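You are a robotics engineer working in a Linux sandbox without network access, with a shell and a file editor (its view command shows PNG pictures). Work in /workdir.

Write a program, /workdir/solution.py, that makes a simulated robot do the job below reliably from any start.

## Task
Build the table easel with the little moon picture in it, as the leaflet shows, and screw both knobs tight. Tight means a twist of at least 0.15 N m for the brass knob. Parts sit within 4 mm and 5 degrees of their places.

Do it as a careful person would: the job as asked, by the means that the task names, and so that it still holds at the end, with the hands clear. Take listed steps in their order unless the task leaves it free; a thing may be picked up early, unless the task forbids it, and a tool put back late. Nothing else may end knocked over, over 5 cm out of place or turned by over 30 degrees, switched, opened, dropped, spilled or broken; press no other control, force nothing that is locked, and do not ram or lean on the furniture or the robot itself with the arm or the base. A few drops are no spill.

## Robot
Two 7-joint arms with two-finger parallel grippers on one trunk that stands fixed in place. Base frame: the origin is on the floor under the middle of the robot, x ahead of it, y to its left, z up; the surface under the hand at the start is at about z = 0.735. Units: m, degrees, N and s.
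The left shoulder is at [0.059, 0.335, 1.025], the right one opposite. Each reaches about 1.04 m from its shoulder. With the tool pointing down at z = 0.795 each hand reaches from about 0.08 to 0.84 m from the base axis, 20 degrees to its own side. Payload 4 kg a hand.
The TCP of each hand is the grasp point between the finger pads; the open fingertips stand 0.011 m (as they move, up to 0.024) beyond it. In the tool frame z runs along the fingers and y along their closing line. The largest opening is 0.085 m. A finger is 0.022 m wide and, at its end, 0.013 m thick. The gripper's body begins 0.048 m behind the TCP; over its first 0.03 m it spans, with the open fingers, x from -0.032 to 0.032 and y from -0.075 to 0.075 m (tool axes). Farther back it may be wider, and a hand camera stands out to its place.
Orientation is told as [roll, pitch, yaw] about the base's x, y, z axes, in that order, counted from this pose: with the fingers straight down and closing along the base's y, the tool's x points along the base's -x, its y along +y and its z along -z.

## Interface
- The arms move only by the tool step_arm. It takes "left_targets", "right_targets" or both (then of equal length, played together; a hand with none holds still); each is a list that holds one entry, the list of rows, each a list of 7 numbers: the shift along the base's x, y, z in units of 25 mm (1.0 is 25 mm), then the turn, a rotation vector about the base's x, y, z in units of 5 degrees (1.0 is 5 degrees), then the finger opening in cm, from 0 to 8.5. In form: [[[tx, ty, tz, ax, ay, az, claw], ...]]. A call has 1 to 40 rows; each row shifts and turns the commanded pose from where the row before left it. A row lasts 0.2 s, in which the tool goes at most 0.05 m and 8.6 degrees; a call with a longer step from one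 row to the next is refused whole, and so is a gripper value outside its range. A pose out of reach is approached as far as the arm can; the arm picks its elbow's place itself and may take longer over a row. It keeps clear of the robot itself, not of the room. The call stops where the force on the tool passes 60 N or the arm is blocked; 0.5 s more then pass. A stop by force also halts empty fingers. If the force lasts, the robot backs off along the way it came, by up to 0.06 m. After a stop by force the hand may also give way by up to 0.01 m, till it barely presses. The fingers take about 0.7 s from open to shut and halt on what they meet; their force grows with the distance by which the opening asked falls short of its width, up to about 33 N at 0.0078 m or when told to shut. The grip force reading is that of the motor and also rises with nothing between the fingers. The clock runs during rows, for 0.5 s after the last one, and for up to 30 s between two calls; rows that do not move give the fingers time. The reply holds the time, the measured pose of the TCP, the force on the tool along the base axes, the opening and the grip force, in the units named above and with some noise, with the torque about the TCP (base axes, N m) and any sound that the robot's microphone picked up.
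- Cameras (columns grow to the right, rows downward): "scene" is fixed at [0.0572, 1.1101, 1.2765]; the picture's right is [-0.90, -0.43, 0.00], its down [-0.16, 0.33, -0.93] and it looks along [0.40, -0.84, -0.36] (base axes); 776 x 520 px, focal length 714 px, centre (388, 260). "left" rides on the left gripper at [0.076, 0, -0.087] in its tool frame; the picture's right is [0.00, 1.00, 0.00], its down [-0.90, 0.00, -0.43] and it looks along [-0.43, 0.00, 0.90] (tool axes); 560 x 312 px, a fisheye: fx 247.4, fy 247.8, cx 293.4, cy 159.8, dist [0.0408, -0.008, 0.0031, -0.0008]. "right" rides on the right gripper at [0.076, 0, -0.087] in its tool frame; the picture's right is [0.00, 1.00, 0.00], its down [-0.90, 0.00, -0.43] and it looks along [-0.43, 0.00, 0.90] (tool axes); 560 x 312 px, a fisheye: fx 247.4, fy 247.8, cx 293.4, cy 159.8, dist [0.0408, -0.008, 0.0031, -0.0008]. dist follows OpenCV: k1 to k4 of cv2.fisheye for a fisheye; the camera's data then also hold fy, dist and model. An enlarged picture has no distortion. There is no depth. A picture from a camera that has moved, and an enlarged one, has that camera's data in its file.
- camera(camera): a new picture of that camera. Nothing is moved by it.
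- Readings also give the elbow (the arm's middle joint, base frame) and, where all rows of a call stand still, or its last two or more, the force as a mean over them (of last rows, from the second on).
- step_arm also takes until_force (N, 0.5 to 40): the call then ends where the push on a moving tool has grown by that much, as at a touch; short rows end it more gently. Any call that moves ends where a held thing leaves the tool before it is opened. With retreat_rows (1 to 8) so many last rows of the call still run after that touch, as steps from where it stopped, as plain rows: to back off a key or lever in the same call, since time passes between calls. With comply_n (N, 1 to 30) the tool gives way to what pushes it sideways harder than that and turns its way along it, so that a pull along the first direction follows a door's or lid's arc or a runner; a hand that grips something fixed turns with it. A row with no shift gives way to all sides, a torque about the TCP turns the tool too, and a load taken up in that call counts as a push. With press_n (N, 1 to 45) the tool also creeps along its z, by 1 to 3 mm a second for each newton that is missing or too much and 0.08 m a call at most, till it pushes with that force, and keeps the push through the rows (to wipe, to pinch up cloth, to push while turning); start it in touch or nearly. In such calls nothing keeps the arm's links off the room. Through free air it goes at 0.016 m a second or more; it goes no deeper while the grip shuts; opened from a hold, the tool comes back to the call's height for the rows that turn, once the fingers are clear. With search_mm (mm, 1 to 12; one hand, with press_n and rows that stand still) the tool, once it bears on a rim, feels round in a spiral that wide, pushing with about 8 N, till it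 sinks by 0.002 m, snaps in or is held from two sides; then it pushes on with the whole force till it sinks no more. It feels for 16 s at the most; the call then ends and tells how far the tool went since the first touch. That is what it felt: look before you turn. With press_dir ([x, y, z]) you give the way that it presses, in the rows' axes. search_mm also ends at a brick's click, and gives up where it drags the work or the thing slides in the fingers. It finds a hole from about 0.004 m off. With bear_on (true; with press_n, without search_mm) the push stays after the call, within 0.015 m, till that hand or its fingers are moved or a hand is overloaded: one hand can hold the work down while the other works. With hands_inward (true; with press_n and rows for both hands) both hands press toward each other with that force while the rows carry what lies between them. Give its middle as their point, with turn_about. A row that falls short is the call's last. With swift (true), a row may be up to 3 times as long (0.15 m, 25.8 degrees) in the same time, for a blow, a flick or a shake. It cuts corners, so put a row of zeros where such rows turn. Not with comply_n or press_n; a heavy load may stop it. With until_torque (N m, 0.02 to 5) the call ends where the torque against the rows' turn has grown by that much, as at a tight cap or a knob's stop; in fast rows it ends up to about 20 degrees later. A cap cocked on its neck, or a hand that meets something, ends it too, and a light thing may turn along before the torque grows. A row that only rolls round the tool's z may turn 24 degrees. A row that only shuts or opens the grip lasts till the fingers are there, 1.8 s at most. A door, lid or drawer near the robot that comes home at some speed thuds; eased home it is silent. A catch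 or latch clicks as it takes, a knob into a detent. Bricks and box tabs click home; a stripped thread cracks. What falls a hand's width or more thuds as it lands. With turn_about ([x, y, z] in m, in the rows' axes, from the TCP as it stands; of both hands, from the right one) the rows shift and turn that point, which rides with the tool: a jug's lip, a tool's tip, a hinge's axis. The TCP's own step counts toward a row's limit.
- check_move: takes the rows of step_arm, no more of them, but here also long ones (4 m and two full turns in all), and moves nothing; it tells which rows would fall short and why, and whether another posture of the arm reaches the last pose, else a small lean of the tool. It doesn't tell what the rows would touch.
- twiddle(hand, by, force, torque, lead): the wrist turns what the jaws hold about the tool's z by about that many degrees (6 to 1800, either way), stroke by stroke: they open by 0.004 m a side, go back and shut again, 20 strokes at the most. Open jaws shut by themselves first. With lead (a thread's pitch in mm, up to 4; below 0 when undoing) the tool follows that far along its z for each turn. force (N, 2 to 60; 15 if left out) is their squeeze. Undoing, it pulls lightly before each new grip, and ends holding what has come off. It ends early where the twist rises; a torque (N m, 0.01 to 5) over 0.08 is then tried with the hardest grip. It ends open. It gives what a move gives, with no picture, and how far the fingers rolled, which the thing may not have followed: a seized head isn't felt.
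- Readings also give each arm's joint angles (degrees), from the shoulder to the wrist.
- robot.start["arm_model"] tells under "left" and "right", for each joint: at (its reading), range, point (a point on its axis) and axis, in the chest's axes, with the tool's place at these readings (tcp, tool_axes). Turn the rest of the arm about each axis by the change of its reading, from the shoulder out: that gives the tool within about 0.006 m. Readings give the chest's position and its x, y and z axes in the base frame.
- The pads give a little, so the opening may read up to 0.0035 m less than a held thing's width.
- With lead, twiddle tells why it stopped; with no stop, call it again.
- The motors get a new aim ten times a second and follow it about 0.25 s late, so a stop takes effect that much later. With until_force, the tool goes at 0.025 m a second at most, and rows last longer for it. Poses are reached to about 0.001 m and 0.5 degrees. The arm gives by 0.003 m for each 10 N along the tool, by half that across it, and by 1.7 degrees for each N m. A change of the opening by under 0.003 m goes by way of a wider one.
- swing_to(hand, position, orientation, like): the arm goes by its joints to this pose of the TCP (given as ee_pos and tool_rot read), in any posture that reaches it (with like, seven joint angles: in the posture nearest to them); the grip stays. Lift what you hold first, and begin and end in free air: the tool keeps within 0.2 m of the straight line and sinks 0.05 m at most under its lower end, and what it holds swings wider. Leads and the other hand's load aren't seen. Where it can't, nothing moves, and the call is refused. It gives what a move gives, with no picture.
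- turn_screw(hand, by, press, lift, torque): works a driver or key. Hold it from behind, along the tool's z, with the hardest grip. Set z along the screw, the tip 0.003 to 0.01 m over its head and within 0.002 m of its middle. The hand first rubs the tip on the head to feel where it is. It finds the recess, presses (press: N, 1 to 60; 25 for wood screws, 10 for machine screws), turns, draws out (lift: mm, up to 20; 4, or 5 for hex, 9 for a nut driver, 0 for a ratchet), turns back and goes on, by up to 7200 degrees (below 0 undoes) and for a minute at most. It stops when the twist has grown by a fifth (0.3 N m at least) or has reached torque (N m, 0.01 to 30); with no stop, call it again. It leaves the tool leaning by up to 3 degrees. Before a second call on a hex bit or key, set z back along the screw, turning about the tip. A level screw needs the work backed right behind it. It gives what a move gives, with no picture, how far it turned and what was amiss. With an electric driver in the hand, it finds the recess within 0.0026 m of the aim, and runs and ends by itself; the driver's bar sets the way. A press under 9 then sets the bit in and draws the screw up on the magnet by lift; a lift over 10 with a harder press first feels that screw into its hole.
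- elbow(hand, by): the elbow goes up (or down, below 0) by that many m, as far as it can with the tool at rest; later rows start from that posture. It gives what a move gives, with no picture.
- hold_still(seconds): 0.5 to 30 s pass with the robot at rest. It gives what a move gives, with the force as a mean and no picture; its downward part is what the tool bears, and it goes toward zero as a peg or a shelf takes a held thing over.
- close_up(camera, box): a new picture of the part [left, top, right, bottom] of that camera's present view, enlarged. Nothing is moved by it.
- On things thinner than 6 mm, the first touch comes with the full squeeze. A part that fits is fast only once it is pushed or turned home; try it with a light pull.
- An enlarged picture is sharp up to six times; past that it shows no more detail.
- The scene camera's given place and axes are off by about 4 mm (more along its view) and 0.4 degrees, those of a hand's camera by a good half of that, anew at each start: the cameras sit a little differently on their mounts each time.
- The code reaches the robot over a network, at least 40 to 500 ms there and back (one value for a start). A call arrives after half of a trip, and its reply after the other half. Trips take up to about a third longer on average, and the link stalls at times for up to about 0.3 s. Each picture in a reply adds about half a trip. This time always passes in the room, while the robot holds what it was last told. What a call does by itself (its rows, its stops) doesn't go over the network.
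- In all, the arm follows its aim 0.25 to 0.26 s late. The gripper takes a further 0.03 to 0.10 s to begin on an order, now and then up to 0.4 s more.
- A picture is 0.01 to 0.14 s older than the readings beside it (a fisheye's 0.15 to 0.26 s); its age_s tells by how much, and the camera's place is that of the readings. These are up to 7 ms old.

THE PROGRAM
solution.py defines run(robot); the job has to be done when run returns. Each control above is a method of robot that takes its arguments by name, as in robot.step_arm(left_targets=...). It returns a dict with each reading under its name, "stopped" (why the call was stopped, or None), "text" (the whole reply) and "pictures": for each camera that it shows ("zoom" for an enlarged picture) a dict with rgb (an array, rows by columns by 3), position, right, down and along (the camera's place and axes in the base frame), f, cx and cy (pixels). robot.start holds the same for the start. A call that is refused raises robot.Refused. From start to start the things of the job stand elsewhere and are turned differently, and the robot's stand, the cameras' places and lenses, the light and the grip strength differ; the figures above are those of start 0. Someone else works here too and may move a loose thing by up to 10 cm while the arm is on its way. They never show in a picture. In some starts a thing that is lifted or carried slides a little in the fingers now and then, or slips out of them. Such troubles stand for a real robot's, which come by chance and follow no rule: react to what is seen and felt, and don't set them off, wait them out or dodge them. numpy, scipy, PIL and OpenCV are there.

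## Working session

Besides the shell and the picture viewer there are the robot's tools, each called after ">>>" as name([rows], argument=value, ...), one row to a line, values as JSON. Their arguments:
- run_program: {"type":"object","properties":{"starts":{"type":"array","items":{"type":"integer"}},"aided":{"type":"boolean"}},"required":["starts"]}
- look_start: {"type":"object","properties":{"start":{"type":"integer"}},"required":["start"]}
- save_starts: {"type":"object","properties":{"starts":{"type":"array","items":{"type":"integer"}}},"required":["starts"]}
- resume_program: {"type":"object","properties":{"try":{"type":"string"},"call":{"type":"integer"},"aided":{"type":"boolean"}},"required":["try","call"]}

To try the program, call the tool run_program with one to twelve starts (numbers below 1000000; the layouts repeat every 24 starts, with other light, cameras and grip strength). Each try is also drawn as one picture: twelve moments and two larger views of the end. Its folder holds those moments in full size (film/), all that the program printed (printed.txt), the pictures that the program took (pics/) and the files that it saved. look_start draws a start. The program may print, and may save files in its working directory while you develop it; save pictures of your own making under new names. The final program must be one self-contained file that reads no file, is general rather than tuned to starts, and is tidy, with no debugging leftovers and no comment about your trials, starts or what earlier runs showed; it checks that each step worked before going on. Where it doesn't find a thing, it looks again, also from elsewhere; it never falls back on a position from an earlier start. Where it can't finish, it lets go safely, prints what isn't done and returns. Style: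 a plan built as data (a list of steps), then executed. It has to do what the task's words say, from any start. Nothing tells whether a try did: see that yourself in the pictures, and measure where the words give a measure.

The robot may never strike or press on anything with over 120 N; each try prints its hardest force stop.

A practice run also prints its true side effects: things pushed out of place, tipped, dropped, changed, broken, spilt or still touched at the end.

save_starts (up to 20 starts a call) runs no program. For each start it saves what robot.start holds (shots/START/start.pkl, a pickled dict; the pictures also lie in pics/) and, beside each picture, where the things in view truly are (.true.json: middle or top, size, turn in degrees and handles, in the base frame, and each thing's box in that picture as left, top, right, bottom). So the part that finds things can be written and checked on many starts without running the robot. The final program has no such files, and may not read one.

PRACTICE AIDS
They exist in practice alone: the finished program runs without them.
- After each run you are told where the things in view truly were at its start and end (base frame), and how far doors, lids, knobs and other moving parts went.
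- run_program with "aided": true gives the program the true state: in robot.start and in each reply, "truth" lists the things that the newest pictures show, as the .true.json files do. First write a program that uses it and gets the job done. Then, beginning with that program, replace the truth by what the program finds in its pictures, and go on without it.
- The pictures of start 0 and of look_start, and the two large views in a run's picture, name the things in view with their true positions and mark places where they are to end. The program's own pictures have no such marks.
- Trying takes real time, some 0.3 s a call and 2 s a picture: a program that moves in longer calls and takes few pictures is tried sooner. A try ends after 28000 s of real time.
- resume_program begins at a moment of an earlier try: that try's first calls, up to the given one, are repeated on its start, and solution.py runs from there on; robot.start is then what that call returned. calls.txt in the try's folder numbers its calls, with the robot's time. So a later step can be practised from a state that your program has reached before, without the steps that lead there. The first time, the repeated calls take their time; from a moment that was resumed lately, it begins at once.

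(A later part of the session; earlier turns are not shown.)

>>> run_program(starts=[144,145,146,147,148,149,150,151,152,153,154,155])

```text
start 144: the program ran to its end; ended at 1162 s after 611 calls; force stops 0; side effects: none; picture: runs/045_start144/film.png
truly, at the start (base frame, m): easel base middle [0.554, 0.065, 0.761], turned -17.0 degrees; easel mast middle [0.609, 0.2, 0.742], turned -87.0 degrees; easel mast middle [0.676, 0.263, 0.742], turned -100.0 degrees; easel ledge middle [0.561, -0.076, 0.744], turned -7.0 degrees; easel top bar middle [0.532, -0.216, 0.744], turned -92.0 degrees; little moon picture middle [0.824, 0.211, 0.798], turned -93.0 degrees; brass knob middle [0.505, 0.297, 0.744], turned -135.0 degrees; brass knob middle [0.568, 0.418, 0.744], turned 105.0 degrees; leaflet middle [0.777, -0.1, 0.868], turned -90.0 degrees; sealed gold glitter bottle middle [0.53, 0.51, 0.793], turned -90.0 degrees; sealed silver metallic bottle middle [0.62, 0.52, 0.786], turned -90.0 degrees; sealed base coat jar middle [0.54, 0.59, 0.772], turned -90.0 degrees; caddy handle middle [0.62, 0.59, 0.791], turned 90.0 degrees; wide chip brush middle [0.697, 0.551, 0.751], turned 0.0 degrees
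truly, at the end (base frame, m): easel base middle [0.558, 0.065, 0.761], turned -19.0 degrees; easel mast middle [0.603, 0.043, 0.839], turned 161.0 degrees; easel mast middle [0.509, 0.075, 0.839], turned 160.0 degrees; easel ledge middle [0.551, 0.044, 0.795], turned -19.0 degrees; easel top bar middle [0.558, 0.065, 0.909], turned -18.0 degrees; little moon picture middle [0.551, 0.047, 0.853], turned -18.0 degrees; brass knob middle [0.608, 0.058, 0.926], turned -27.0 degrees; brass knob middle [0.514, 0.09, 0.926], turned -111.0 degrees; sealed gold glitter bottle middle [0.53, 0.51, 0.793], turned -90.0 degrees; sealed silver metallic bottle middle [0.62, 0.52, 0.786], turned -90.0 degrees; caddy handle middle [0.62, 0.59, 0.791], turned 90.0 degrees; sealed base coat jar middle [0.54, 0.59, 0.772], turned -90.0 degrees; round mirror bezel middle [0.37, -0.535, 0.742], turned 90.0 degrees; wide chip brush middle [0.697, 0.551, 0.751], turned 0.0 degrees; leaflet middle [0.777, -0.1, 0.868], turned -90.0 degrees; long gold ray middle [0.455, -0.629, 0.742], turned 3.0 degrees
find the table
find the parts
  the left arm has no clear way
find the parts
put in the first mast
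put in the second mast
put in the second mast
slide the ledge down the masts
stand the picture on the ledge
  the picture holder slipped out of the fingers
stand the picture on the ledge
stand the picture on the ledge
put the top bar on the studs
put the first knob on its stud
screw the first knob tight
  the knob is tight at 0.25 N m
put the second knob on its stud
screw the second knob tight
  the knob is tight at 0.24 N m
put the picture holder back
see that the picture stands in the middle

start 145: the program ran to its end; ended at 1268 s after 607 calls; force stops 0; side effects: none; picture: runs/045_start145/film.png
truly, at the start (base frame, m): easel base middle [0.403, -0.025, 0.761], turned 71.0 degrees; easel mast middle [0.443, 0.101, 0.742], turned -92.0 degrees; easel mast middle [0.471, 0.151, 0.742], turned -92.0 degrees; easel ledge middle [0.424, -0.192, 0.744], turned -19.0 degrees; easel top bar middle [0.409, -0.34, 0.744], turned -32.0 degrees; little moon picture middle [0.657, 0.184, 0.798], turned -102.0 degrees; brass knob middle [0.511, 0.314, 0.744], turned 115.0 degrees; brass knob middle [0.37, 0.206, 0.744], turned 175.0 degrees; sealed silver metallic bottle middle [0.47, 0.42, 0.786], turned -90.0 degrees; leaflet middle [0.627, -0.2, 0.868], turned -90.0 degrees; sealed gold glitter bottle middle [0.38, 0.41, 0.793], turned -90.0 degrees; caddy handle middle [0.47, 0.49, 0.791], turned 90.0 degrees; picture holder middle [0.657, 0.184, 0.75], turned -102.0 degrees; wide chip brush middle [0.547, 0.451, 0.751], turned 0.0 degrees; narrow chip brush middle [0.615, 0.451, 0.751], turned 0.0 degrees; sealed base coat jar middle [0.39, 0.49, 0.772], turned -90.0 degrees
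truly, at the end (base frame, m): easel base middle [0.404, -0.019, 0.761], turned 66.0 degrees; easel mast middle [0.389, -0.067, 0.839], turned 156.0 degrees; easel mast middle [0.429, 0.024, 0.839], turned 155.0 degrees; easel ledge middle [0.423, -0.028, 0.794], turned 66.0 degrees; easel top bar middle [0.403, -0.019, 0.909], turned 66.0 degrees; little moon picture middle [0.419, -0.029, 0.853], turned 66.0 degrees; brass knob middle [0.374, -0.06, 0.926], turned 140.0 degrees; brass knob middle [0.414, 0.031, 0.926], turned 4.0 degrees; sealed gold glitter bottle middle [0.38, 0.41, 0.793], turned -90.0 degrees; sealed silver metallic bottle middle [0.47, 0.42, 0.786], turned -90.0 degrees; caddy handle middle [0.47, 0.49, 0.791], turned 90.0 degrees; sealed base coat jar middle [0.39, 0.49, 0.772], turned -90.0 degrees; wide chip brush middle [0.547, 0.451, 0.751], turned 0.0 degrees; leaflet middle [0.627, -0.2, 0.868], turned -90.0 degrees; narrow chip brush middle [0.615, 0.451, 0.751], turned 0.0 degrees; brush rest middle [0.595, 0.461, 0.743], turned -90.0 degrees
find the table
find the parts
put in the first mast
put in the second mast
slide the ledge down the masts
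  the ledge is no longer where it was
slide the ledge down the masts
slide the ledge down the masts
stand the picture on the ledge
stand the picture on the ledge
put the top bar on the studs
put the first knob on its stud
screw the first knob tight
  the knob is tight at 0.25 N m
put the second knob on its stud
put the second knob on its stud
screw the second knob tight
  the knob is tight at 0.25 N m
put the picture holder back
see that the picture stands in the middle

start 146: the program ran to its end; ended at 1078 s after 559 calls; force stops 0; side effects: none; picture: runs/045_start146/film.png
truly, at the start (base frame, m): easel base middle [0.658, 0.024, 0.761], turned 150.0 degrees; easel mast middle [0.756, 0.15, 0.742], turned -87.0 degrees; easel mast middle [0.746, 0.195, 0.742], turned -84.0 degrees; easel ledge middle [0.661, -0.121, 0.744], turned -3.0 degrees; easel top bar middle [0.68, -0.27, 0.744], turned 157.0 degrees; little moon picture middle [0.913, 0.173, 0.798], turned -96.0 degrees; brass knob middle [0.645, 0.351, 0.744], turned -135.0 degrees; brass knob middle [0.616, 0.277, 0.744], turned -123.0 degrees; sealed gold glitter bottle middle [0.63, 0.46, 0.793], turned -90.0 degrees; sealed silver metallic bottle middle [0.72, 0.47, 0.786], turned -90.0 degrees; sealed base coat jar middle [0.64, 0.54, 0.772], turned -90.0 degrees; caddy handle middle [0.72, 0.54, 0.791], turned 90.0 degrees; wide chip brush middle [0.797, 0.501, 0.751], turned 0.0 degrees; leaflet middle [0.877, -0.15, 0.868], turned -90.0 degrees
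truly, at the end (base frame, m): easel base middle [0.648, 0.041, 0.761], turned 87.0 degrees; easel mast middle [0.656, 0.09, 0.839], turned -94.0 degrees; easel mast middle [0.652, -0.009, 0.839], turned 175.0 degrees; easel ledge middle [0.67, 0.04, 0.795], turned 87.0 degrees; easel top bar middle [0.649, 0.041, 0.909], turned 87.0 degrees; little moon picture middle [0.667, 0.04, 0.853], turned 88.0 degrees; brass knob middle [0.641, 0.091, 0.926], turned -26.0 degrees; brass knob middle [0.637, -0.008, 0.926], turned -29.0 degrees; sealed gold glitter bottle middle [0.63, 0.46, 0.793], turned -90.0 degrees; sealed silver metallic bottle middle [0.72, 0.47, 0.786], turned -90.0 degrees; caddy handle middle [0.72, 0.54, 0.791], turned 90.0 degrees; sealed base coat jar middle [0.64, 0.54, 0.772], turned -90.0 degrees; wide chip brush middle [0.797, 0.501, 0.751], turned 0.0 degrees; leaflet middle [0.877, -0.15, 0.868], turned -90.0 degrees; round mirror bezel middle [0.47, -0.585, 0.742], turned 90.0 degrees; narrow chip brush middle [0.865, 0.501, 0.751], turned 0.0 degrees
find the table
find the parts
set the base within reach
  the base is no longer where it was
set the base within reach
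put in the first mast
put in the second mast
put in the second mast
slide the ledge down the masts
stand the picture on the ledge
stand the picture on the ledge
put the top bar on the studs
put the first knob on its stud
screw the first knob tight
  the knob is tight at 0.23 N m
put the second knob on its stud
screw the second knob tight
  the knob is tight at 0.25 N m
put the picture holder back
see that the picture stands in the middle

start 147: the program ran to its end; ended at 1280 s after 612 calls; force stops 0; side effects: none; picture: runs/045_start147/film.png
truly, at the start (base frame, m): easel base middle [0.518, -0.025, 0.761], turned 90.0 degrees; easel mast middle [0.516, 0.101, 0.742], turned -96.0 degrees; easel mast middle [0.556, 0.149, 0.742], turned -85.0 degrees; easel ledge middle [0.518, -0.234, 0.744], turned -9.0 degrees; easel top bar middle [0.505, -0.319, 0.744], turned 170.0 degrees; little moon picture middle [0.733, 0.178, 0.798], turned -84.0 degrees; brass knob middle [0.487, 0.28, 0.744], turned 75.0 degrees; brass knob middle [0.577, 0.207, 0.744], turned -175.0 degrees; sealed gold glitter bottle middle [0.48, 0.41, 0.793], turned -90.0 degrees; sealed silver metallic bottle middle [0.57, 0.42, 0.786], turned -90.0 degrees; caddy handle middle [0.57, 0.49, 0.791], turned 90.0 degrees; leaflet middle [0.727, -0.2, 0.868], turned -90.0 degrees; sealed base coat jar middle [0.49, 0.49, 0.772], turned -90.0 degrees; wide chip brush middle [0.647, 0.451, 0.751], turned 0.0 degrees; picture holder middle [0.733, 0.178, 0.75], turned -84.0 degrees; narrow chip brush middle [0.715, 0.451, 0.751], turned 0.0 degrees
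truly, at the end (base frame, m): easel base middle [0.536, -0.02, 0.761], turned 72.0 degrees; easel mast middle [0.526, -0.07, 0.839], turned -20.0 degrees; easel mast middle [0.557, 0.025, 0.839], turned -109.0 degrees; easel ledge middle [0.556, -0.027, 0.795], turned 72.0 degrees; easel top bar middle [0.536, -0.021, 0.909], turned 72.0 degrees; little moon picture middle [0.553, -0.027, 0.853], turned 72.0 degrees; brass knob middle [0.511, -0.064, 0.926], turned 131.0 degrees; brass knob middle [0.542, 0.029, 0.926], turned -79.0 degrees; sealed gold glitter bottle middle [0.48, 0.41, 0.793], turned -90.0 degrees; sealed silver metallic bottle middle [0.57, 0.42, 0.786], turned -90.0 degrees; caddy handle middle [0.57, 0.49, 0.791], turned 90.0 degrees; sealed base coat jar middle [0.49, 0.49, 0.772], turned -90.0 degrees; wide chip brush middle [0.647, 0.451, 0.751], turned 0.0 degrees; leaflet middle [0.727, -0.2, 0.868], turned -90.0 degrees; narrow chip brush middle [0.715, 0.451, 0.751], turned 0.0 degrees; brush rest middle [0.695, 0.462, 0.743], turned -90.0 degrees
find the table
find the parts
put in the first mast
  the fingers did not close on the mast as they should
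put in the first mast
  the fingers did not close on the mast as they should
put in the first mast
put in the second mast
  the mast is no longer where it was
put in the second mast
slide the ledge down the masts
stand the picture on the ledge
stand the picture on the ledge
put the top bar on the studs
put the first knob on its stud
screw the first knob tight
  the knob is tight at 0.26 N m
put the second knob on its stud
screw the second knob tight
  the knob is tight at 0.23 N m
see that the picture stands in the middle

start 148: the program ran to its end; ended at 1018 s after 537 calls; force stops 0; side effects: none; picture: runs/045_start148/film.png
truly, at the start (base frame, m): easel base middle [0.582, -0.068, 0.761], turned -1.0 degrees; easel mast middle [0.591, 0.037, 0.742], turned -82.0 degrees; easel mast middle [0.58, 0.089, 0.742], turned -93.0 degrees; easel ledge middle [0.559, -0.188, 0.744], turned -6.0 degrees; easel top bar middle [0.573, -0.422, 0.744], turned 37.0 degrees; little moon picture middle [0.758, 0.088, 0.798], turned -102.0 degrees; brass knob middle [0.643, 0.191, 0.744], turned -143.0 degrees; brass knob middle [0.744, 0.228, 0.744], turned -174.0 degrees; leaflet middle [0.777, -0.25, 0.868], turned -90.0 degrees; sealed gold glitter bottle middle [0.53, 0.36, 0.793], turned -90.0 degrees; sealed silver metallic bottle middle [0.62, 0.37, 0.786], turned -90.0 degrees; picture holder middle [0.758, 0.088, 0.75], turned -102.0 degrees; sealed base coat jar middle [0.54, 0.44, 0.772], turned -90.0 degrees; caddy handle middle [0.62, 0.44, 0.791], turned 90.0 degrees
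truly, at the end (base frame, m): easel base middle [0.581, -0.061, 0.761], turned -3.0 degrees; easel mast middle [0.531, -0.064, 0.839], turned -95.0 degrees; easel mast middle [0.631, -0.07, 0.839], turned -4.0 degrees; easel ledge middle [0.58, -0.083, 0.795], turned -3.0 degrees; easel top bar middle [0.581, -0.061, 0.909], turned -3.0 degrees; little moon picture middle [0.581, -0.08, 0.853], turned -3.0 degrees; brass knob middle [0.632, -0.054, 0.926], turned -47.0 degrees; brass knob middle [0.532, -0.048, 0.926], turned -19.0 degrees; sealed gold glitter bottle middle [0.53, 0.36, 0.793], turned -90.0 degrees; caddy handle middle [0.62, 0.44, 0.791], turned 90.0 degrees; sealed silver metallic bottle middle [0.62, 0.37, 0.786], turned -90.0 degrees; sealed base coat jar middle [0.54, 0.44, 0.772], turned -90.0 degrees; wide chip brush middle [0.697, 0.401, 0.751], turned 0.0 degrees; leaflet middle [0.777, -0.25, 0.868], turned -90.0 degrees; brush rest middle [0.745, 0.412, 0.743], turned -90.0 degrees; narrow chip brush middle [0.765, 0.401, 0.751], turned 0.0 degrees
find the table
find the parts
put in the first mast
put in the second mast
slide the ledge down the masts
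stand the picture on the ledge
stand the picture on the ledge
put the top bar on the studs
put the first knob on its stud
screw the first knob tight
  the knob is tight at 0.20 N m
put the second knob on its stud
screw the second knob tight
  the knob is tight at 0.24 N m
put the picture holder back
see that the picture stands in the middle

start 149: the program ran to its end; ended at 1099 s after 598 calls; force stops 0; side effects: none; picture: runs/045_start149/film.png
truly, at the start (base frame, m): easel base middle [0.625, 0.119, 0.761], turned -94.0 degrees; easel mast middle [0.662, 0.245, 0.742], turned -85.0 degrees; easel mast middle [0.641, 0.301, 0.742], turned -96.0 degrees; easel ledge middle [0.582, -0.066, 0.744], turned -90.0 degrees; easel top bar middle [0.654, -0.141, 0.744], turned -99.0 degrees; little moon picture middle [0.828, 0.334, 0.798], turned -65.0 degrees; brass knob middle [0.514, 0.167, 0.744], turned 64.0 degrees; brass knob middle [0.568, 0.359, 0.744], turned 80.0 degrees; sealed gold glitter bottle middle [0.58, 0.56, 0.793], turned -90.0 degrees; sealed silver metallic bottle middle [0.67, 0.57, 0.786], turned -90.0 degrees; sealed base coat jar middle [0.59, 0.64, 0.772], turned -90.0 degrees; caddy handle middle [0.67, 0.64, 0.791], turned 90.0 degrees; leaflet middle [0.812, -0.007, 0.868], turned -91.0 degrees; picture holder middle [0.828, 0.334, 0.75], turned -65.0 degrees; wide chip brush middle [0.747, 0.601, 0.751], turned 0.0 degrees; narrow chip brush middle [0.815, 0.601, 0.751], turned 0.0 degrees
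truly, at the end (base frame, m): easel base middle [0.599, 0.122, 0.761], turned 89.0 degrees; easel mast middle [0.606, 0.172, 0.839], turned 177.0 degrees; easel mast middle [0.605, 0.072, 0.839], turned 178.0 degrees; easel ledge middle [0.621, 0.121, 0.794], turned 89.0 degrees; easel top bar middle [0.6, 0.122, 0.909], turned 89.0 degrees; little moon picture middle [0.618, 0.123, 0.853], turned 89.0 degrees; brass knob middle [0.589, 0.072, 0.926], turned -33.0 degrees; brass knob middle [0.59, 0.172, 0.926], turned -167.0 degrees; sealed gold glitter bottle middle [0.58, 0.56, 0.793], turned -90.0 degrees; round mirror bezel middle [0.42, -0.485, 0.742], turned 90.0 degrees; sealed silver metallic bottle middle [0.67, 0.57, 0.786], turned -90.0 degrees; long gold ray middle [0.505, -0.579, 0.742], turned 3.0 degrees; caddy handle middle [0.67, 0.64, 0.791], turned 90.0 degrees; picture holder middle [0.828, 0.334, 0.75], turned -65.0 degrees; sealed base coat jar middle [0.59, 0.64, 0.772], turned -90.0 degrees; long gold ray middle [0.505, -0.632, 0.742], turned -2.0 degrees
find the table
find the parts
set the base within reach
put in the first mast
put in the second mast
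put in the second mast
  the mast is no longer where it was
put in the second mast
put in the second mast
slide the ledge down the masts
stand the picture on the ledge
stand the picture on the ledge
put the top bar on the studs
put the first knob on its stud
screw the first knob tight
  the knob is tight at 0.24 N m
put the second knob on its stud
screw the second knob tight
  the knob is tight at 0.23 N m
put the picture holder back
see that the picture stands in the middle

start 150: the program ran to its end; ended at 1402 s after 725 calls; force stops 0; side effects: none; picture: runs/045_start150/film.png
truly, at the start (base frame, m): easel base middle [0.667, 0.03, 0.761], turned -91.0 degrees; easel mast middle [0.666, 0.168, 0.742], turned -78.0 degrees; easel mast middle [0.694, 0.252, 0.742], turned -72.0 degrees; easel ledge middle [0.668, -0.107, 0.744], turned -179.0 degrees; easel top bar middle [0.648, -0.216, 0.744], turned 131.0 degrees; little moon picture middle [0.869, 0.268, 0.798], turned -64.0 degrees; brass knob middle [0.727, 0.384, 0.744], turned -94.0 degrees; brass knob middle [0.815, 0.156, 0.744], turned 129.0 degrees; sealed gold glitter bottle middle [0.63, 0.51, 0.793], turned -90.0 degrees; sealed silver metallic bottle middle [0.72, 0.52, 0.786], turned -90.0 degrees; sealed base coat jar middle [0.64, 0.59, 0.772], turned -90.0 degrees; leaflet middle [0.877, -0.1, 0.868], turned -90.0 degrees; caddy handle middle [0.72, 0.59, 0.791], turned 90.0 degrees; wide chip brush middle [0.797, 0.551, 0.751], turned 0.0 degrees; picture holder middle [0.869, 0.268, 0.75], turned -64.0 degrees
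truly, at the end (base frame, m): easel base middle [0.647, 0.021, 0.761], turned 83.0 degrees; easel mast middle [0.647, -0.029, 0.839], turned 171.0 degrees; easel mast middle [0.66, 0.07, 0.839], turned -98.0 degrees; easel ledge middle [0.669, 0.018, 0.794], turned 82.0 degrees; easel top bar middle [0.647, 0.021, 0.909], turned 83.0 degrees; little moon picture middle [0.666, 0.018, 0.853], turned 82.0 degrees; brass knob middle [0.631, -0.026, 0.926], turned -32.0 degrees; brass knob middle [0.644, 0.072, 0.926], turned -124.0 degrees; sealed gold glitter bottle middle [0.63, 0.51, 0.793], turned -90.0 degrees; sealed silver metallic bottle middle [0.72, 0.52, 0.786], turned -90.0 degrees; caddy handle middle [0.72, 0.59, 0.791], turned 90.0 degrees; sealed base coat jar middle [0.64, 0.59, 0.772], turned -90.0 degrees; round mirror bezel middle [0.47, -0.535, 0.742], turned 90.0 degrees; wide chip brush middle [0.797, 0.551, 0.751], turned 0.0 degrees; picture holder middle [0.868, 0.269, 0.75], turned -63.0 degrees; leaflet middle [0.877, -0.1, 0.868], turned -90.0 degrees
find the table
find the parts
set the base within reach
put in the first mast
put in the second mast
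slide the ledge down the masts
slide the ledge down the masts
stand the picture on the ledge
stand the picture on the ledge
put the top bar on the studs
  the top bar slipped out of the fingers
put the top bar on the studs
put the first knob on its stud
  the knob slipped out of the fingers
put the first knob on its stud
screw the first knob tight
  the knob is tight at 0.26 N m
put the second knob on its stud
  the knob slipped out of the fingers
put the second knob on its stud
  the knob slipped out of the fingers
put the second knob on its stud
put the second knob on its stud
screw the second knob tight
  the knob is tight at 0.27 N m
put the picture holder back
see that the picture stands in the middle

start 151: the program ran to its end; ended at 966 s after 561 calls; force stops 0; side effects: none; picture: runs/045_start151/film.png
truly, at the start (base frame, m): easel base middle [0.548, 0.005, 0.761], turned -92.0 degrees; easel mast middle [0.592, 0.149, 0.742], turned -86.0 degrees; easel mast middle [0.563, 0.186, 0.742], turned -91.0 degrees; easel ledge middle [0.566, -0.14, 0.744], turned 8.0 degrees; easel top bar middle [0.587, -0.325, 0.744], turned 135.0 degrees; little moon picture middle [0.745, 0.211, 0.798], turned -92.0 degrees; brass knob middle [0.502, 0.321, 0.744], turned -169.0 degrees; brass knob middle [0.757, 0.36, 0.744], turned 17.0 degrees; leaflet middle [0.777, -0.15, 0.868], turned -90.0 degrees; sealed gold glitter bottle middle [0.53, 0.46, 0.793], turned -90.0 degrees; sealed silver metallic bottle middle [0.62, 0.47, 0.786], turned -90.0 degrees; picture holder middle [0.745, 0.211, 0.75], turned -92.0 degrees; caddy handle middle [0.62, 0.54, 0.791], turned 90.0 degrees; sealed base coat jar middle [0.54, 0.54, 0.772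], turned -90.0 degrees; wide chip brush middle [0.697, 0.501, 0.751], turned 0.0 degrees
truly, at the end (base frame, m): easel base middle [0.541, 0.002, 0.761], turned 86.0 degrees; easel mast middle [0.55, 0.051, 0.839], turned -96.0 degrees; easel mast middle [0.544, -0.048, 0.839], turned 173.0 degrees; easel ledge middle [0.563, 0.0, 0.795], turned 86.0 degrees; easel top bar middle [0.542, 0.002, 0.909], turned 86.0 degrees; little moon picture middle [0.56, 0.001, 0.853], turned 86.0 degrees; brass knob middle [0.528, -0.047, 0.926], turned -95.0 degrees; brass knob middle [0.535, 0.052, 0.926], turned 165.0 degrees; sealed gold glitter bottle middle [0.53, 0.46, 0.793], turned -90.0 degrees; sealed silver metallic bottle middle [0.62, 0.47, 0.786], turned -90.0 degrees; caddy handle middle [0.62, 0.54, 0.791], turned 90.0 degrees; sealed base coat jar middle [0.54, 0.54, 0.772], turned -90.0 degrees; wide chip brush middle [0.697, 0.501, 0.751], turned 0.0 degrees; leaflet middle [0.777, -0.15, 0.868], turned -90.0 degrees; picture holder middle [0.745, 0.211, 0.75], turned -92.0 degrees; round mirror bezel middle [0.37, -0.585, 0.742], turned 90.0 degrees
truly, parts that move: left window handle turns from 0 (shut) to 90 (open) degrees: 0 at the start, 0 to 0 on the way, 0 at the end
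find the table
find the parts
set the base within reach
put in the first mast
put in the second mast
slide the ledge down the masts
slide the ledge down the masts
  the fingers did not close on the ledge as they should
slide the ledge down the masts
stand the picture on the ledge
put the top bar on the studs
put the first knob on its stud
screw the first knob tight
  the knob is tight at 0.24 N m
put the second knob on its stud
put the second knob on its stud
screw the second knob tight
  the knob is tight at 0.27 N m
see that the picture stands in the middle

start 152: the program ran to its end; ended at 1110 s after 568 calls; force stops 0; side effects: none; picture: runs/045_start152/film.png
truly, at the start (base frame, m): easel base middle [0.513, -0.047, 0.761], turned -108.0 degrees; easel mast middle [0.544, 0.106, 0.742], turned -91.0 degrees; easel mast middle [0.565, 0.184, 0.742], turned -103.0 degrees; easel ledge middle [0.499, -0.354, 0.744], turned -14.0 degrees; easel top bar middle [0.516, -0.249, 0.744], turned -171.0 degrees; little moon picture middle [0.727, 0.222, 0.798], turned -118.0 degrees; brass knob middle [0.463, 0.31, 0.744], turned 77.0 degrees; brass knob middle [0.672, 0.106, 0.744], turned -19.0 degrees; sealed gold glitter bottle middle [0.48, 0.41, 0.793], turned -90.0 degrees; leaflet middle [0.729, -0.179, 0.868], turned -89.0 degrees; sealed silver metallic bottle middle [0.57, 0.42, 0.786], turned -90.0 degrees; caddy handle middle [0.57, 0.49, 0.791], turned 90.0 degrees; picture holder middle [0.727, 0.222, 0.75], turned -118.0 degrees; sealed base coat jar middle [0.49, 0.49, 0.772], turned -90.0 degrees; wide chip brush middle [0.647, 0.451, 0.751], turned 0.0 degrees; narrow chip brush middle [0.715, 0.451, 0.751],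 turned 0.0 degrees
truly, at the end (base frame, m): easel base middle [0.508, -0.1, 0.761], turned 84.0 degrees; easel mast middle [0.509, -0.15, 0.84], turned -99.0 degrees; easel mast middle [0.52, -0.051, 0.839], turned -98.0 degrees; easel ledge middle [0.53, -0.102, 0.795], turned 84.0 degrees; easel top bar middle [0.509, -0.099, 0.91], turned 84.0 degrees; little moon picture middle [0.527, -0.103, 0.853], turned 84.0 degrees; brass knob middle [0.493, -0.148, 0.926], turned 148.0 degrees; brass knob middle [0.504, -0.049, 0.926], turned 9.0 degrees; sealed gold glitter bottle middle [0.48, 0.41, 0.793], turned -90.0 degrees; sealed silver metallic bottle middle [0.57, 0.42, 0.786], turned -90.0 degrees; caddy handle middle [0.57, 0.49, 0.791], turned 90.0 degrees; sealed base coat jar middle [0.49, 0.49, 0.772], turned -90.0 degrees; wide chip brush middle [0.647, 0.451, 0.751], turned 0.0 degrees; leaflet middle [0.729, -0.179, 0.868], turned -89.0 degrees; narrow chip brush middle [0.715, 0.451, 0.751], turned 0.0 degrees; brush rest middle [0.695, 0.461, 0.743], turned -90.0 degrees
find the table
find the parts
set the base within reach
  the base is no longer where it was
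set the base within reach
put in the first mast
put in the second mast
put in the second mast
slide the ledge down the masts
stand the picture on the ledge
put the top bar on the studs
put the top bar on the studs
put the first knob on its stud
screw the first knob tight
  the knob is tight at 0.26 N m
put the second knob on its stud
screw the second knob tight
  the knob is tight at 0.24 N m
see that the picture stands in the middle

start 153: the program ran to its end; ended at 1081 s after 599 calls; force stops 0; side effects: none; picture: runs/045_start153/film.png
truly, at the start (base frame, m): easel base middle [0.668, 0.002, 0.761], turned 110.0 degrees; easel mast middle [0.722, 0.13, 0.742], turned -89.0 degrees; easel mast middle [0.665, 0.184, 0.742], turned -105.0 degrees; easel ledge middle [0.676, -0.138, 0.744], turned 4.0 degrees; easel top bar middle [0.671, -0.24, 0.744], turned 11.0 degrees; little moon picture middle [0.847, 0.262, 0.798], turned -103.0 degrees; brass knob middle [0.692, 0.303, 0.744], turned -145.0 degrees; brass knob middle [0.746, 0.26, 0.744], turned 97.0 degrees
truly, at the end (base frame, m): easel base middle [0.655, 0.026, 0.761], turned 83.0 degrees; easel mast middle [0.667, 0.074, 0.839], turned -98.0 degrees; easel mast middle [0.655, -0.024, 0.839], turned 172.0 degrees; easel ledge middle [0.677, 0.023, 0.795], turned 83.0 degrees; easel top bar middle [0.655, 0.026, 0.909], turned 83.0 degrees; little moon picture middle [0.673, 0.023, 0.853], turned 83.0 degrees; brass knob middle [0.64, -0.023, 0.926], turned -51.0 degrees; brass knob middle [0.651, 0.076, 0.926], turned -148.0 degrees; sealed gold glitter bottle middle [0.63, 0.46, 0.793], turned -90.0 degrees; sealed silver metallic bottle middle [0.72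, 0.47, 0.786], turned -90.0 degrees; caddy handle middle [0.72, 0.54, 0.791], turned 90.0 degrees; sealed base coat jar middle [0.64, 0.54, 0.772], turned -90.0 degrees; wide chip brush middle [0.797, 0.501, 0.751], turned 0.0 degrees; picture holder middle [0.845, 0.263, 0.75], turned -103.0 degrees; leaflet middle [0.879, -0.138, 0.868], turned -91.0 degrees; round mirror bezel middle [0.47, -0.585, 0.742], turned 90.0 degrees
find the table
find the parts
set the base within reach
  the base is no longer where it was
set the base within reach
put in the first mast
put in the second mast
put in the second mast
slide the ledge down the masts
stand the picture on the ledge
stand the picture on the ledge
stand the picture on the ledge
put the top bar on the studs
put the first knob on its stud
screw the first knob tight
  the knob is tight at 0.24 N m
put the second knob on its stud
screw the second knob tight
  the knob is tight at 0.23 N m
put the picture holder back
see that the picture stands in the middle

start 154: the program ran to its end; ended at 957 s after 549 calls; force stops 0; side effects: none; picture: runs/045_start154/film.png
truly, at the start (base frame, m): easel base middle [0.574, 0.015, 0.761], turned -101.0 degrees; easel mast middle [0.592, 0.149, 0.742], turned -89.0 degrees; easel mast middle [0.59, 0.195, 0.742], turned -90.0 degrees; easel ledge middle [0.579, -0.128, 0.744], turned 4.0 degrees; easel top bar middle [0.561, -0.26, 0.744], turned 6.0 degrees; little moon picture middle [0.735, 0.243, 0.798], turned -96.0 degrees; brass knob middle [0.623, 0.246, 0.744], turned -2.0 degrees; brass knob middle [0.534, 0.24, 0.744], turned 31.0 degrees; sealed gold glitter bottle middle [0.53, 0.46, 0.793], turned -90.0 degrees; leaflet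 middle [0.777, -0.156, 0.868], turned -90.0 degrees; sealed silver metallic bottle middle [0.62, 0.47, 0.786], turned -90.0 degrees; caddy handle middle [0.62, 0.54, 0.791], turned 90.0 degrees; sealed base coat jar middle [0.54, 0.54, 0.772], turned -90.0 degrees; picture holder middle [0.735, 0.243, 0.75], turned -96.0 degrees; wide chip brush middle [0.697, 0.501, 0.751], turned 0.0 degrees; narrow chip brush middle [0.765, 0.501, 0.751], turned 0.0 degrees
truly, at the end (base frame, m): easel base middle [0.551, 0.024, 0.761], turned 78.0 degrees; easel mast middle [0.547, -0.026, 0.839], turned -104.0 degrees; easel mast middle [0.568, 0.071, 0.839], turned 167.0 degrees; easel ledge middle [0.572, 0.019, 0.794], turned 78.0 degrees; easel top bar middle [0.552, 0.024, 0.909], turned 78.0 degrees; little moon picture middle [0.569, 0.019, 0.853], turned 78.0 degrees; brass knob middle [0.553, 0.074, 0.926], turned 88.0 degrees; brass knob middle [0.531, -0.022, 0.926], turned 97.0 degrees; sealed gold glitter bottle middle [0.53, 0.46, 0.793], turned -90.0 degrees; sealed silver metallic bottle middle [0.62, 0.47, 0.786], turned -90.0 degrees; caddy handle middle [0.62, 0.54, 0.791], turned 90.0 degrees; sealed base coat jar middle [0.54, 0.54, 0.772], turned -90.0 degrees; wide chip brush middle [0.697, 0.501, 0.751], turned 0.0 degrees; leaflet middle [0.777, -0.156, 0.868], turned -90.0 degrees; picture holder middle [0.735, 0.243, 0.75], turned -96.0 degrees; round mirror bezel middle [0.37, -0.585, 0.742], turned 90.0 degrees
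find the table
find the parts
set the base within reach
put in the first mast
put in the second mast
put in the second mast
slide the ledge down the masts
slide the ledge down the masts
stand the picture on the ledge
put the top bar on the studs
put the first knob on its stud
screw the first knob tight
  the knob is tight at 0.24 N m
put the second knob on its stud
screw the second knob tight
  the knob is tight at 0.25 N m
see that the picture stands in the middle

start 155: the program ran to its end; ended at 1002 s after 561 calls; force stops 0; side effects: none; picture: runs/045_start155/film.png
truly, at the start (base frame, m): easel base middle [0.549, -0.004, 0.761], turned 88.0 degrees; easel mast middle [0.573, 0.15, 0.742], turned -87.0 degrees; easel mast middle [0.603, 0.188, 0.742], turned -92.0 degrees; easel ledge middle [0.578, -0.129, 0.744], turned -4.0 degrees; easel top bar middle [0.517, -0.276, 0.744], turned -86.0 degrees; little moon picture middle [0.748, 0.28, 0.798], turned -69.0 degrees; brass knob middle [0.647, 0.236, 0.744], turned 35.0 degrees; brass knob middle [0.668, 0.096, 0.744], turned -11.0 degrees; leaflet middle [0.777, -0.15, 0.868], turned -90.0 degrees; sealed gold glitter bottle middle [0.53, 0.46, 0.793], turned -90.0 degrees; sealed silver metallic bottle middle [0.62, 0.47, 0.786], turned -90.0 degrees
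truly, at the end (base frame, m): easel base middle [0.55, 0.004, 0.761], turned 83.0 degrees; easel mast middle [0.549, -0.046, 0.839], turned 171.0 degrees; easel mast middle [0.562, 0.052, 0.839], turned 171.0 degrees; easel ledge middle [0.571, 0.001, 0.794], turned 82.0 degrees; easel top bar middle [0.55, 0.004, 0.909], turned 83.0 degrees; little moon picture middle [0.568, -0.001, 0.853], turned 82.0 degrees; brass knob middle [0.533, -0.044, 0.926], turned 110.0 degrees; brass knob middle [0.546, 0.054, 0.926], turned 87.0 degrees; sealed gold glitter bottle middle [0.53, 0.46, 0.793], turned -90.0 degrees; sealed silver metallic bottle middle [0.62, 0.47, 0.786], turned -90.0 degrees; caddy handle middle [0.62, 0.54, 0.791], turned 90.0 degrees; sealed base coat jar middle [0.54, 0.54, 0.772], turned -90.0 degrees; wide chip brush middle [0.697, 0.501, 0.751], turned 0.0 degrees; picture holder middle [0.748, 0.28, 0.75], turned -69.0 degrees; leaflet middle [0.777, -0.15, 0.868], turned -90.0 degrees; round mirror bezel middle [0.37, -0.585, 0.742], turned 90.0 degrees
truly, parts that move: left window handle turns from 0 (shut) to 90 (open) degrees: 0 at the start, 0 to 0 on the way, 0 at the end
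find the table
find the parts
put in the first mast
put in the second mast
slide the ledge down the masts
slide the ledge down the masts
stand the picture on the ledge
put the top bar on the studs
  the top bar slipped out of the fingers
put the top bar on the studs
put the first knob on its stud
screw the first knob tight
  the knob is tight at 0.28 N m
put the second knob on its stud
screw the second knob tight
  the knob is tight at 0.27 N m
see that the picture stands in the middle
```

```bash
cd /workdir; cat > dev/chk.py <<'E'
import sys,numpy as np
# rows: start; base x y z yaw; mast x y z; mast; ledge x y z yaw; bar; picture; knob; knob
NOM=dict(m=[(-50,-5.0,78),(50,-5.0,78)],l=(0,-21.3,34),b=(0,0,148),p=(0,-18.6,92),k=[(-50,10,165),(50,10,165)])
for line in sys.stdin:
    if not line.strip(): continue
    s,*g=line.split(';'); g=[np.array(list(map(float,x.split()))) for x in g]
    a=np.radians(g[0][3]); R=np.array([[np.cos(a),np.sin(a),0],[-np.sin(a),np.cos(a),0],[0,0,1]])
    loc=[R@(x[:3]-g[0][:3]) for x in g[1:]]
    nom=[NOM['m'][int(loc[0][0]>0)],NOM['m'][int(loc[1][0]>0)],NOM['l'],NOM['b'],NOM['p'],NOM['k'][int(loc[5][0]>0)],NOM['k'][int(loc[6][0]>0)]]
    print(s,' '.join('%s%.1f'%(n,np.linalg.norm(l-o)) for n,l,o in zip('mmlbpkk',loc,nom)),'yaw',[int(x[3]-g[0][3]) for x in g[3:6]], np.round(loc[0],1),np.round(loc[5],1))
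E
python3 dev/chk.py <<'E'
144;558 65 761 -19;603 43 839;509 75 839;551 44 795 -19;558 65 909 -18;551 47 853 -18;608 58 926;514 90 926
145;404 -19 761 66;389 -67 839;429 24 839;423 -28 794 66;403 -19 909 66;419 -29 853 66;374 -60 926;414 31 926
146;648 41 761 87;656 90 839;652 -9 839;670 40 795 87;649 41 909 87;667 40 853 88;641 91 926;637 -8 926
147;536 -20 761 72;526 -70 839;557 25 839;556 -27 795 72;536 -21 909 72;553 -27 853 72;511 -64 926;542 29 926
148;581 -61 761 -3;531 -64 839;631 -70 839;580 -83 795 -3;581 -61 909 -3;581 -80 853 -3;632 -54 926;532 -48 926
149;599 122 761 89;606 172 839;605 72 839;621 121 794 89;600 122 909 89;618 123 853 89;589 72 926;590 172 926
150;647 21 761 83;647 -29 839;660 70 839;669 18 794 82;647 21 909 83;666 18 853 82;631 -26 926;644 72 926
151;541 2 761 86;550 51 839;544 -48 839;563 0 795 86;542 2 909 86;560 1 853 86;528 -47 926;535 52 926
152;508 -100 761 84;509 -150 840;520 -51 839;530 -102 795 84;509 -99 910 84;527 -103 853 84;493 -148 926;504 -49 926
153;655 26 761 83;667 74 839;655 -24 839;677 23 795 83;655 26 909 83;673 23 853 83;640 -23 926;651 76 926
154;551 24 761 78;547 -26 839;568 71 839;572 19 794 78;552 24 909 78;569 19 853 78;553 74 926;531 -22 926
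155;550 4 761 83;549 -46 839;562 52 839;571 1 794 82;550 4 909 83;568 -1 853 82;533 -44 926;546 54 926
E
python3 - <<'E'
import cv2,glob,numpy as np
ims=[]
for s in range(144,156):
    f=sorted(glob.glob(f'/workdir/runs/045_start{s}/pics/*zoom.png'))[-1]
    im=cv2.imread(f); h,w=im.shape[:2]; k=min(400/w,400/h); im=cv2.resize(im,None,fx=k,fy=k); o=np.zeros((400,400,3),np.uint8); o[:im.shape[0],:im.shape[1]]=im[:400,:400]; cv2.putText(o,str(s),(5,20),0,.7,(0,255,255),2); ims.append(o)
cv2.imwrite('/tmp/a.png',np.vstack([np.hstack(ims[i:i+4]) for i in (0,4,8)]))
E
head -40 runs/045_start144/calls.txt | cut -c1-200
```

```text
144 m1.2 m1.6 l0.9 b0.0 p1.0 k0.6 k0.7 yaw [0, 1, 1] [49.7 -6.2 78. ] [ 49.6   9.7 165. ]
145 m0.8 m0.7 l1.2 b1.0 p3.1 k0.8 k1.2 yaw [0, 0, 0] [-50.   -5.8  78. ] [-49.7  10.7 165. ]
146 m0.8 m1.6 l0.7 b1.0 p0.4 k0.6 k1.7 yaw [0, 0, 1] [49.4 -5.4 78. ] [ 49.6   9.6 165. ]
147 m1.1 m1.3 l0.5 b1.0 p1.4 k0.5 k1.6 yaw [0, 0, 0] [-50.6  -5.9  78. ] [-49.6  10.2 165. ]
148 m0.7 m1.4 l0.7 b0.0 p1.1 k0.7 k0.6 yaw [0, 0, 0] [-49.8  -5.6  78. ] [ 50.6   9.7 165. ]
149 m1.1 m1.9 l1.4 b1.0 p1.4 k0.9 k0.2 yaw [0, 0, 0] [50.1 -6.1 78. ] [-50.2   9.1 165. ]
150 m1.2 m1.9 l1.4 b0.0 p0.9 k1.4 k0.8 yaw [-1, 0, -1] [-49.6  -6.1  78. ] [-48.6  10.2 165. ]
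151 m0.7 m1.5 l0.9 b1.0 p0.5 k0.5 k0.8 yaw [0, 0, 0] [49.5 -5.6 78. ] [-49.8   9.6 165. ]
152 m1.6 m1.8 l0.8 b1.7 p1.2 k0.7 k0.8 yaw [0, 0, 0] [-49.6  -6.2  79. ] [-49.3   9.9 165. ]
153 m1.4 m1.2 l0.9 b0.0 p0.9 k1.2 k0.9 yaw [0, 0, 0] [49.1 -6.1 78. ] [-50.5   8.9 165. ]
154 m1.5 m1.9 l1.2 b1.0 p1.1 k1.7 k0.8 yaw [0, 0, 0] [-49.7  -6.5  78. ] [ 49.3   8.4 165. ]
155 m0.3 m1.4 l1.1 b0.0 p2.8 k1.1 k0.9 yaw [-1, 0, -1] [-49.7  -5.1  78. ] [-49.7  11.  165. ]
1 1.2 s step_arm
2 4.0 s elbow
3 7.4 s step_arm
4 10.7 s step_arm
5 10.8 s close_up
6 11.2 s close_up
7 15.0 s step_arm
8 18.2 s step_arm
9 18.4 s close_up
10 18.5 s close_up
11 23.1 s step_arm
12 30.2 s swing_to
13 32.4 s step_arm
14 32.5 s close_up
15 32.7 s close_up
16 40.2 s step_arm
17 40.3 s close_up
18 45.1 s step_arm
19 45.2 s close_up
20 55.2 s step_arm
21 55.3 s close_up
22 58.1 s step_arm
23 59.9 s elbow
24 62.5 s step_arm
25 62.6 s close_up
26 75.0 s step_arm
27 77.6 s elbow
28 78.8 s step_arm
29 78.9 s close_up
30 81.2 s step_arm
31 83.0 s swing_to
32 86.0 s step_arm
33 86.1 s close_up
34 89.6 s step_arm
35 89.7 s close_up
36 91.2 s step_arm
37 95.0 s step_arm
38 95.2 s close_up
39 97.7 s step_arm
40 101.0 s elbow
```

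View /tmp/a.png

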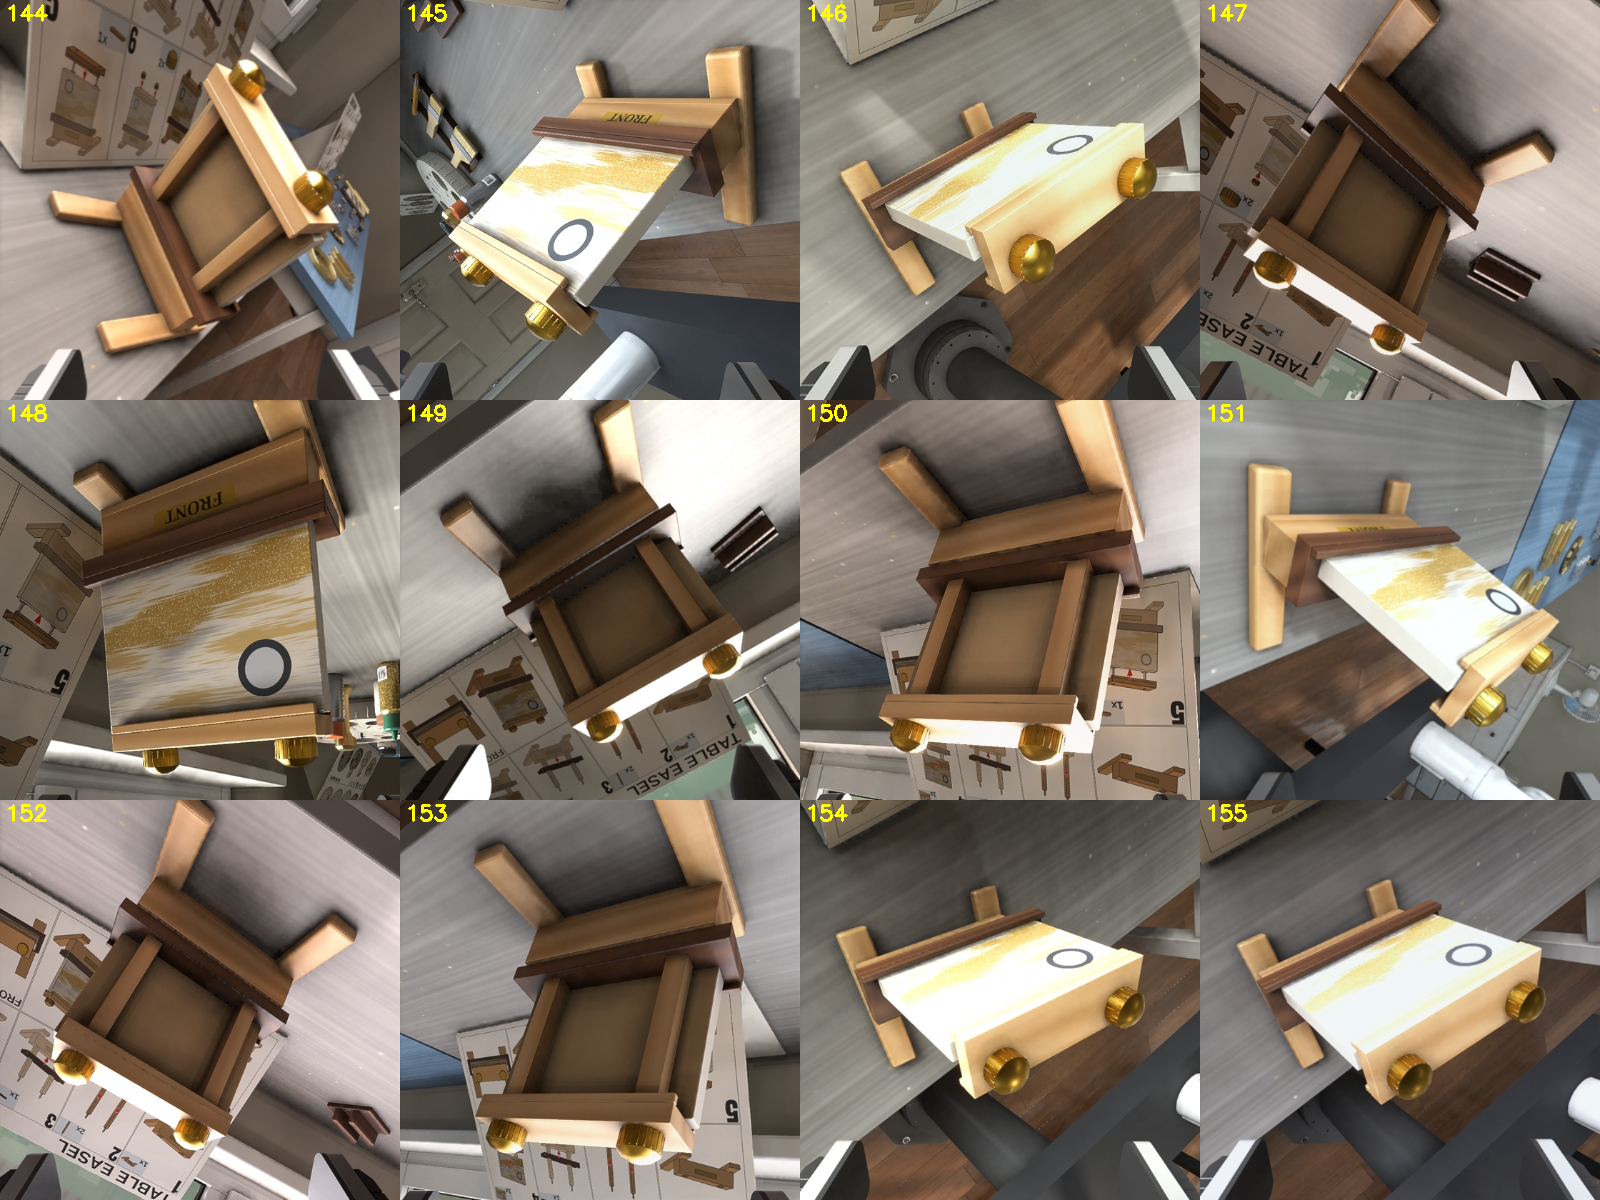

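```bash
cd /workdir; sed -n 40,110p runs/045_start147/calls.txt | tr '\n' ';' | cut -c1-2500; echo; cat dev/tile.py; ls runs/045_start147/pics/*.png | sed 's/.*\///' | head -50 | tr '\n' ' '
```

```text
40 82.7 s step_arm;41 84.6 s elbow;42 84.9 s close_up;43 89.8 s step_arm;44 91.8 s elbow;45 93.2 s step_arm;46 93.5 s close_up;47 96.9 s step_arm;48 99.6 s swing_to;49 111.4 s close_up;50 111.8 s close_up;51 115.1 s step_arm;52 115.4 s close_up;53 117.4 s step_arm;54 117.8 s close_up;55 119.5 s step_arm;56 120.9 s step_arm;57 122.1 s step_arm;58 123.3 s step_arm;59 125.6 s step_arm;60 126.6 s step_arm;61 128.4 s step_arm;62 131.6 s step_arm;63 133.0 s step_arm;64 133.3 s close_up;65 133.8 s close_up;66 141.4 s step_arm;67 141.7 s close_up;68 144.7 s step_arm;69 145.0 s close_up;70 151.9 s step_arm;71 152.2 s close_up;72 159.1 s step_arm;73 159.4 s close_up;74 167.7 s step_arm;75 168.1 s close_up;76 172.6 s step_arm;77 172.8 s close_up;78 181.2 s step_arm;79 183.7 s elbow;80 185.1 s step_arm;81 185.4 s close_up;82 194.3 s step_arm;83 196.5 s step_arm;84 199.1 s swing_to;85 205.3 s step_arm;86 205.6 s close_up;87 207.7 s step_arm;88 208.1 s close_up;89 210.0 s step_arm;90 211.4 s step_arm;91 212.6 s step_arm;92 213.8 s step_arm;93 215.8 s step_arm;94 216.8 s step_arm;95 218.6 s step_arm;96 224.5 s step_arm;97 225.9 s step_arm;98 226.2 s close_up;99 226.7 s close_up;100 234.5 s step_arm;101 234.8 s close_up;102 239.6 s step_arm;103 239.8 s close_up;104 246.5 s step_arm;105 246.9 s close_up;106 253.9 s step_arm;107 261.8 s step_arm;108 263.8 s elbow;109 265.0 s step_arm;110 265.3 s close_up;

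import sys,cv2,numpy as np
r=sys.argv[1]; ims=[]
for n in sys.argv[2:]:
    im=cv2.imread(f'/workdir/runs/{r}/pics/{int(n):03d}_zoom.png'); im=cv2.resize(im,(400,400)); cv2.putText(im,n,(5,22),0,.8,(0,0,255),2); ims.append(im)
while len(ims)%4: ims.append(np.zeros_like(ims[0]))
cv2.imwrite('/tmp/a.png',np.vstack([np.hstack(ims[k:k+4]) for k in range(0,len(ims),4)]))
000_left.png 000_right.png 000_scene.png 004_zoom.png 005_zoom.png 009_zoom.png 010_zoom.png 014_zoom.png 015_zoom.png 018_zoom.png 020_zoom.png 023_zoom.png 027_zoom.png 029_zoom.png 034_zoom.png 039_zoom.png 044_zoom.png 048_zoom.png 055_zoom.png 060_zoom.png 064_zoom.png 066_zoom.png 068_zoom.png 070_zoom.png 083_zoom.png 084_zoom.png 087_zoom.png 089_zoom.png 092_zoom.png 094_zoom.png 097_zoom.png 099_zoom.png 104_zoom.png 111_zoom.png 113_zoom.png 124_zoom.png 125_zoom.png 128_zoom.png 130_zoom.png 132_zoom.png 138_zoom.png 140_zoom.png 148_zoom.png 154_zoom.png 155_zoom.png 160_zoom.png 161_zoom.png 164_zoom.png 175_zoom.png 176_zoom.png 
```

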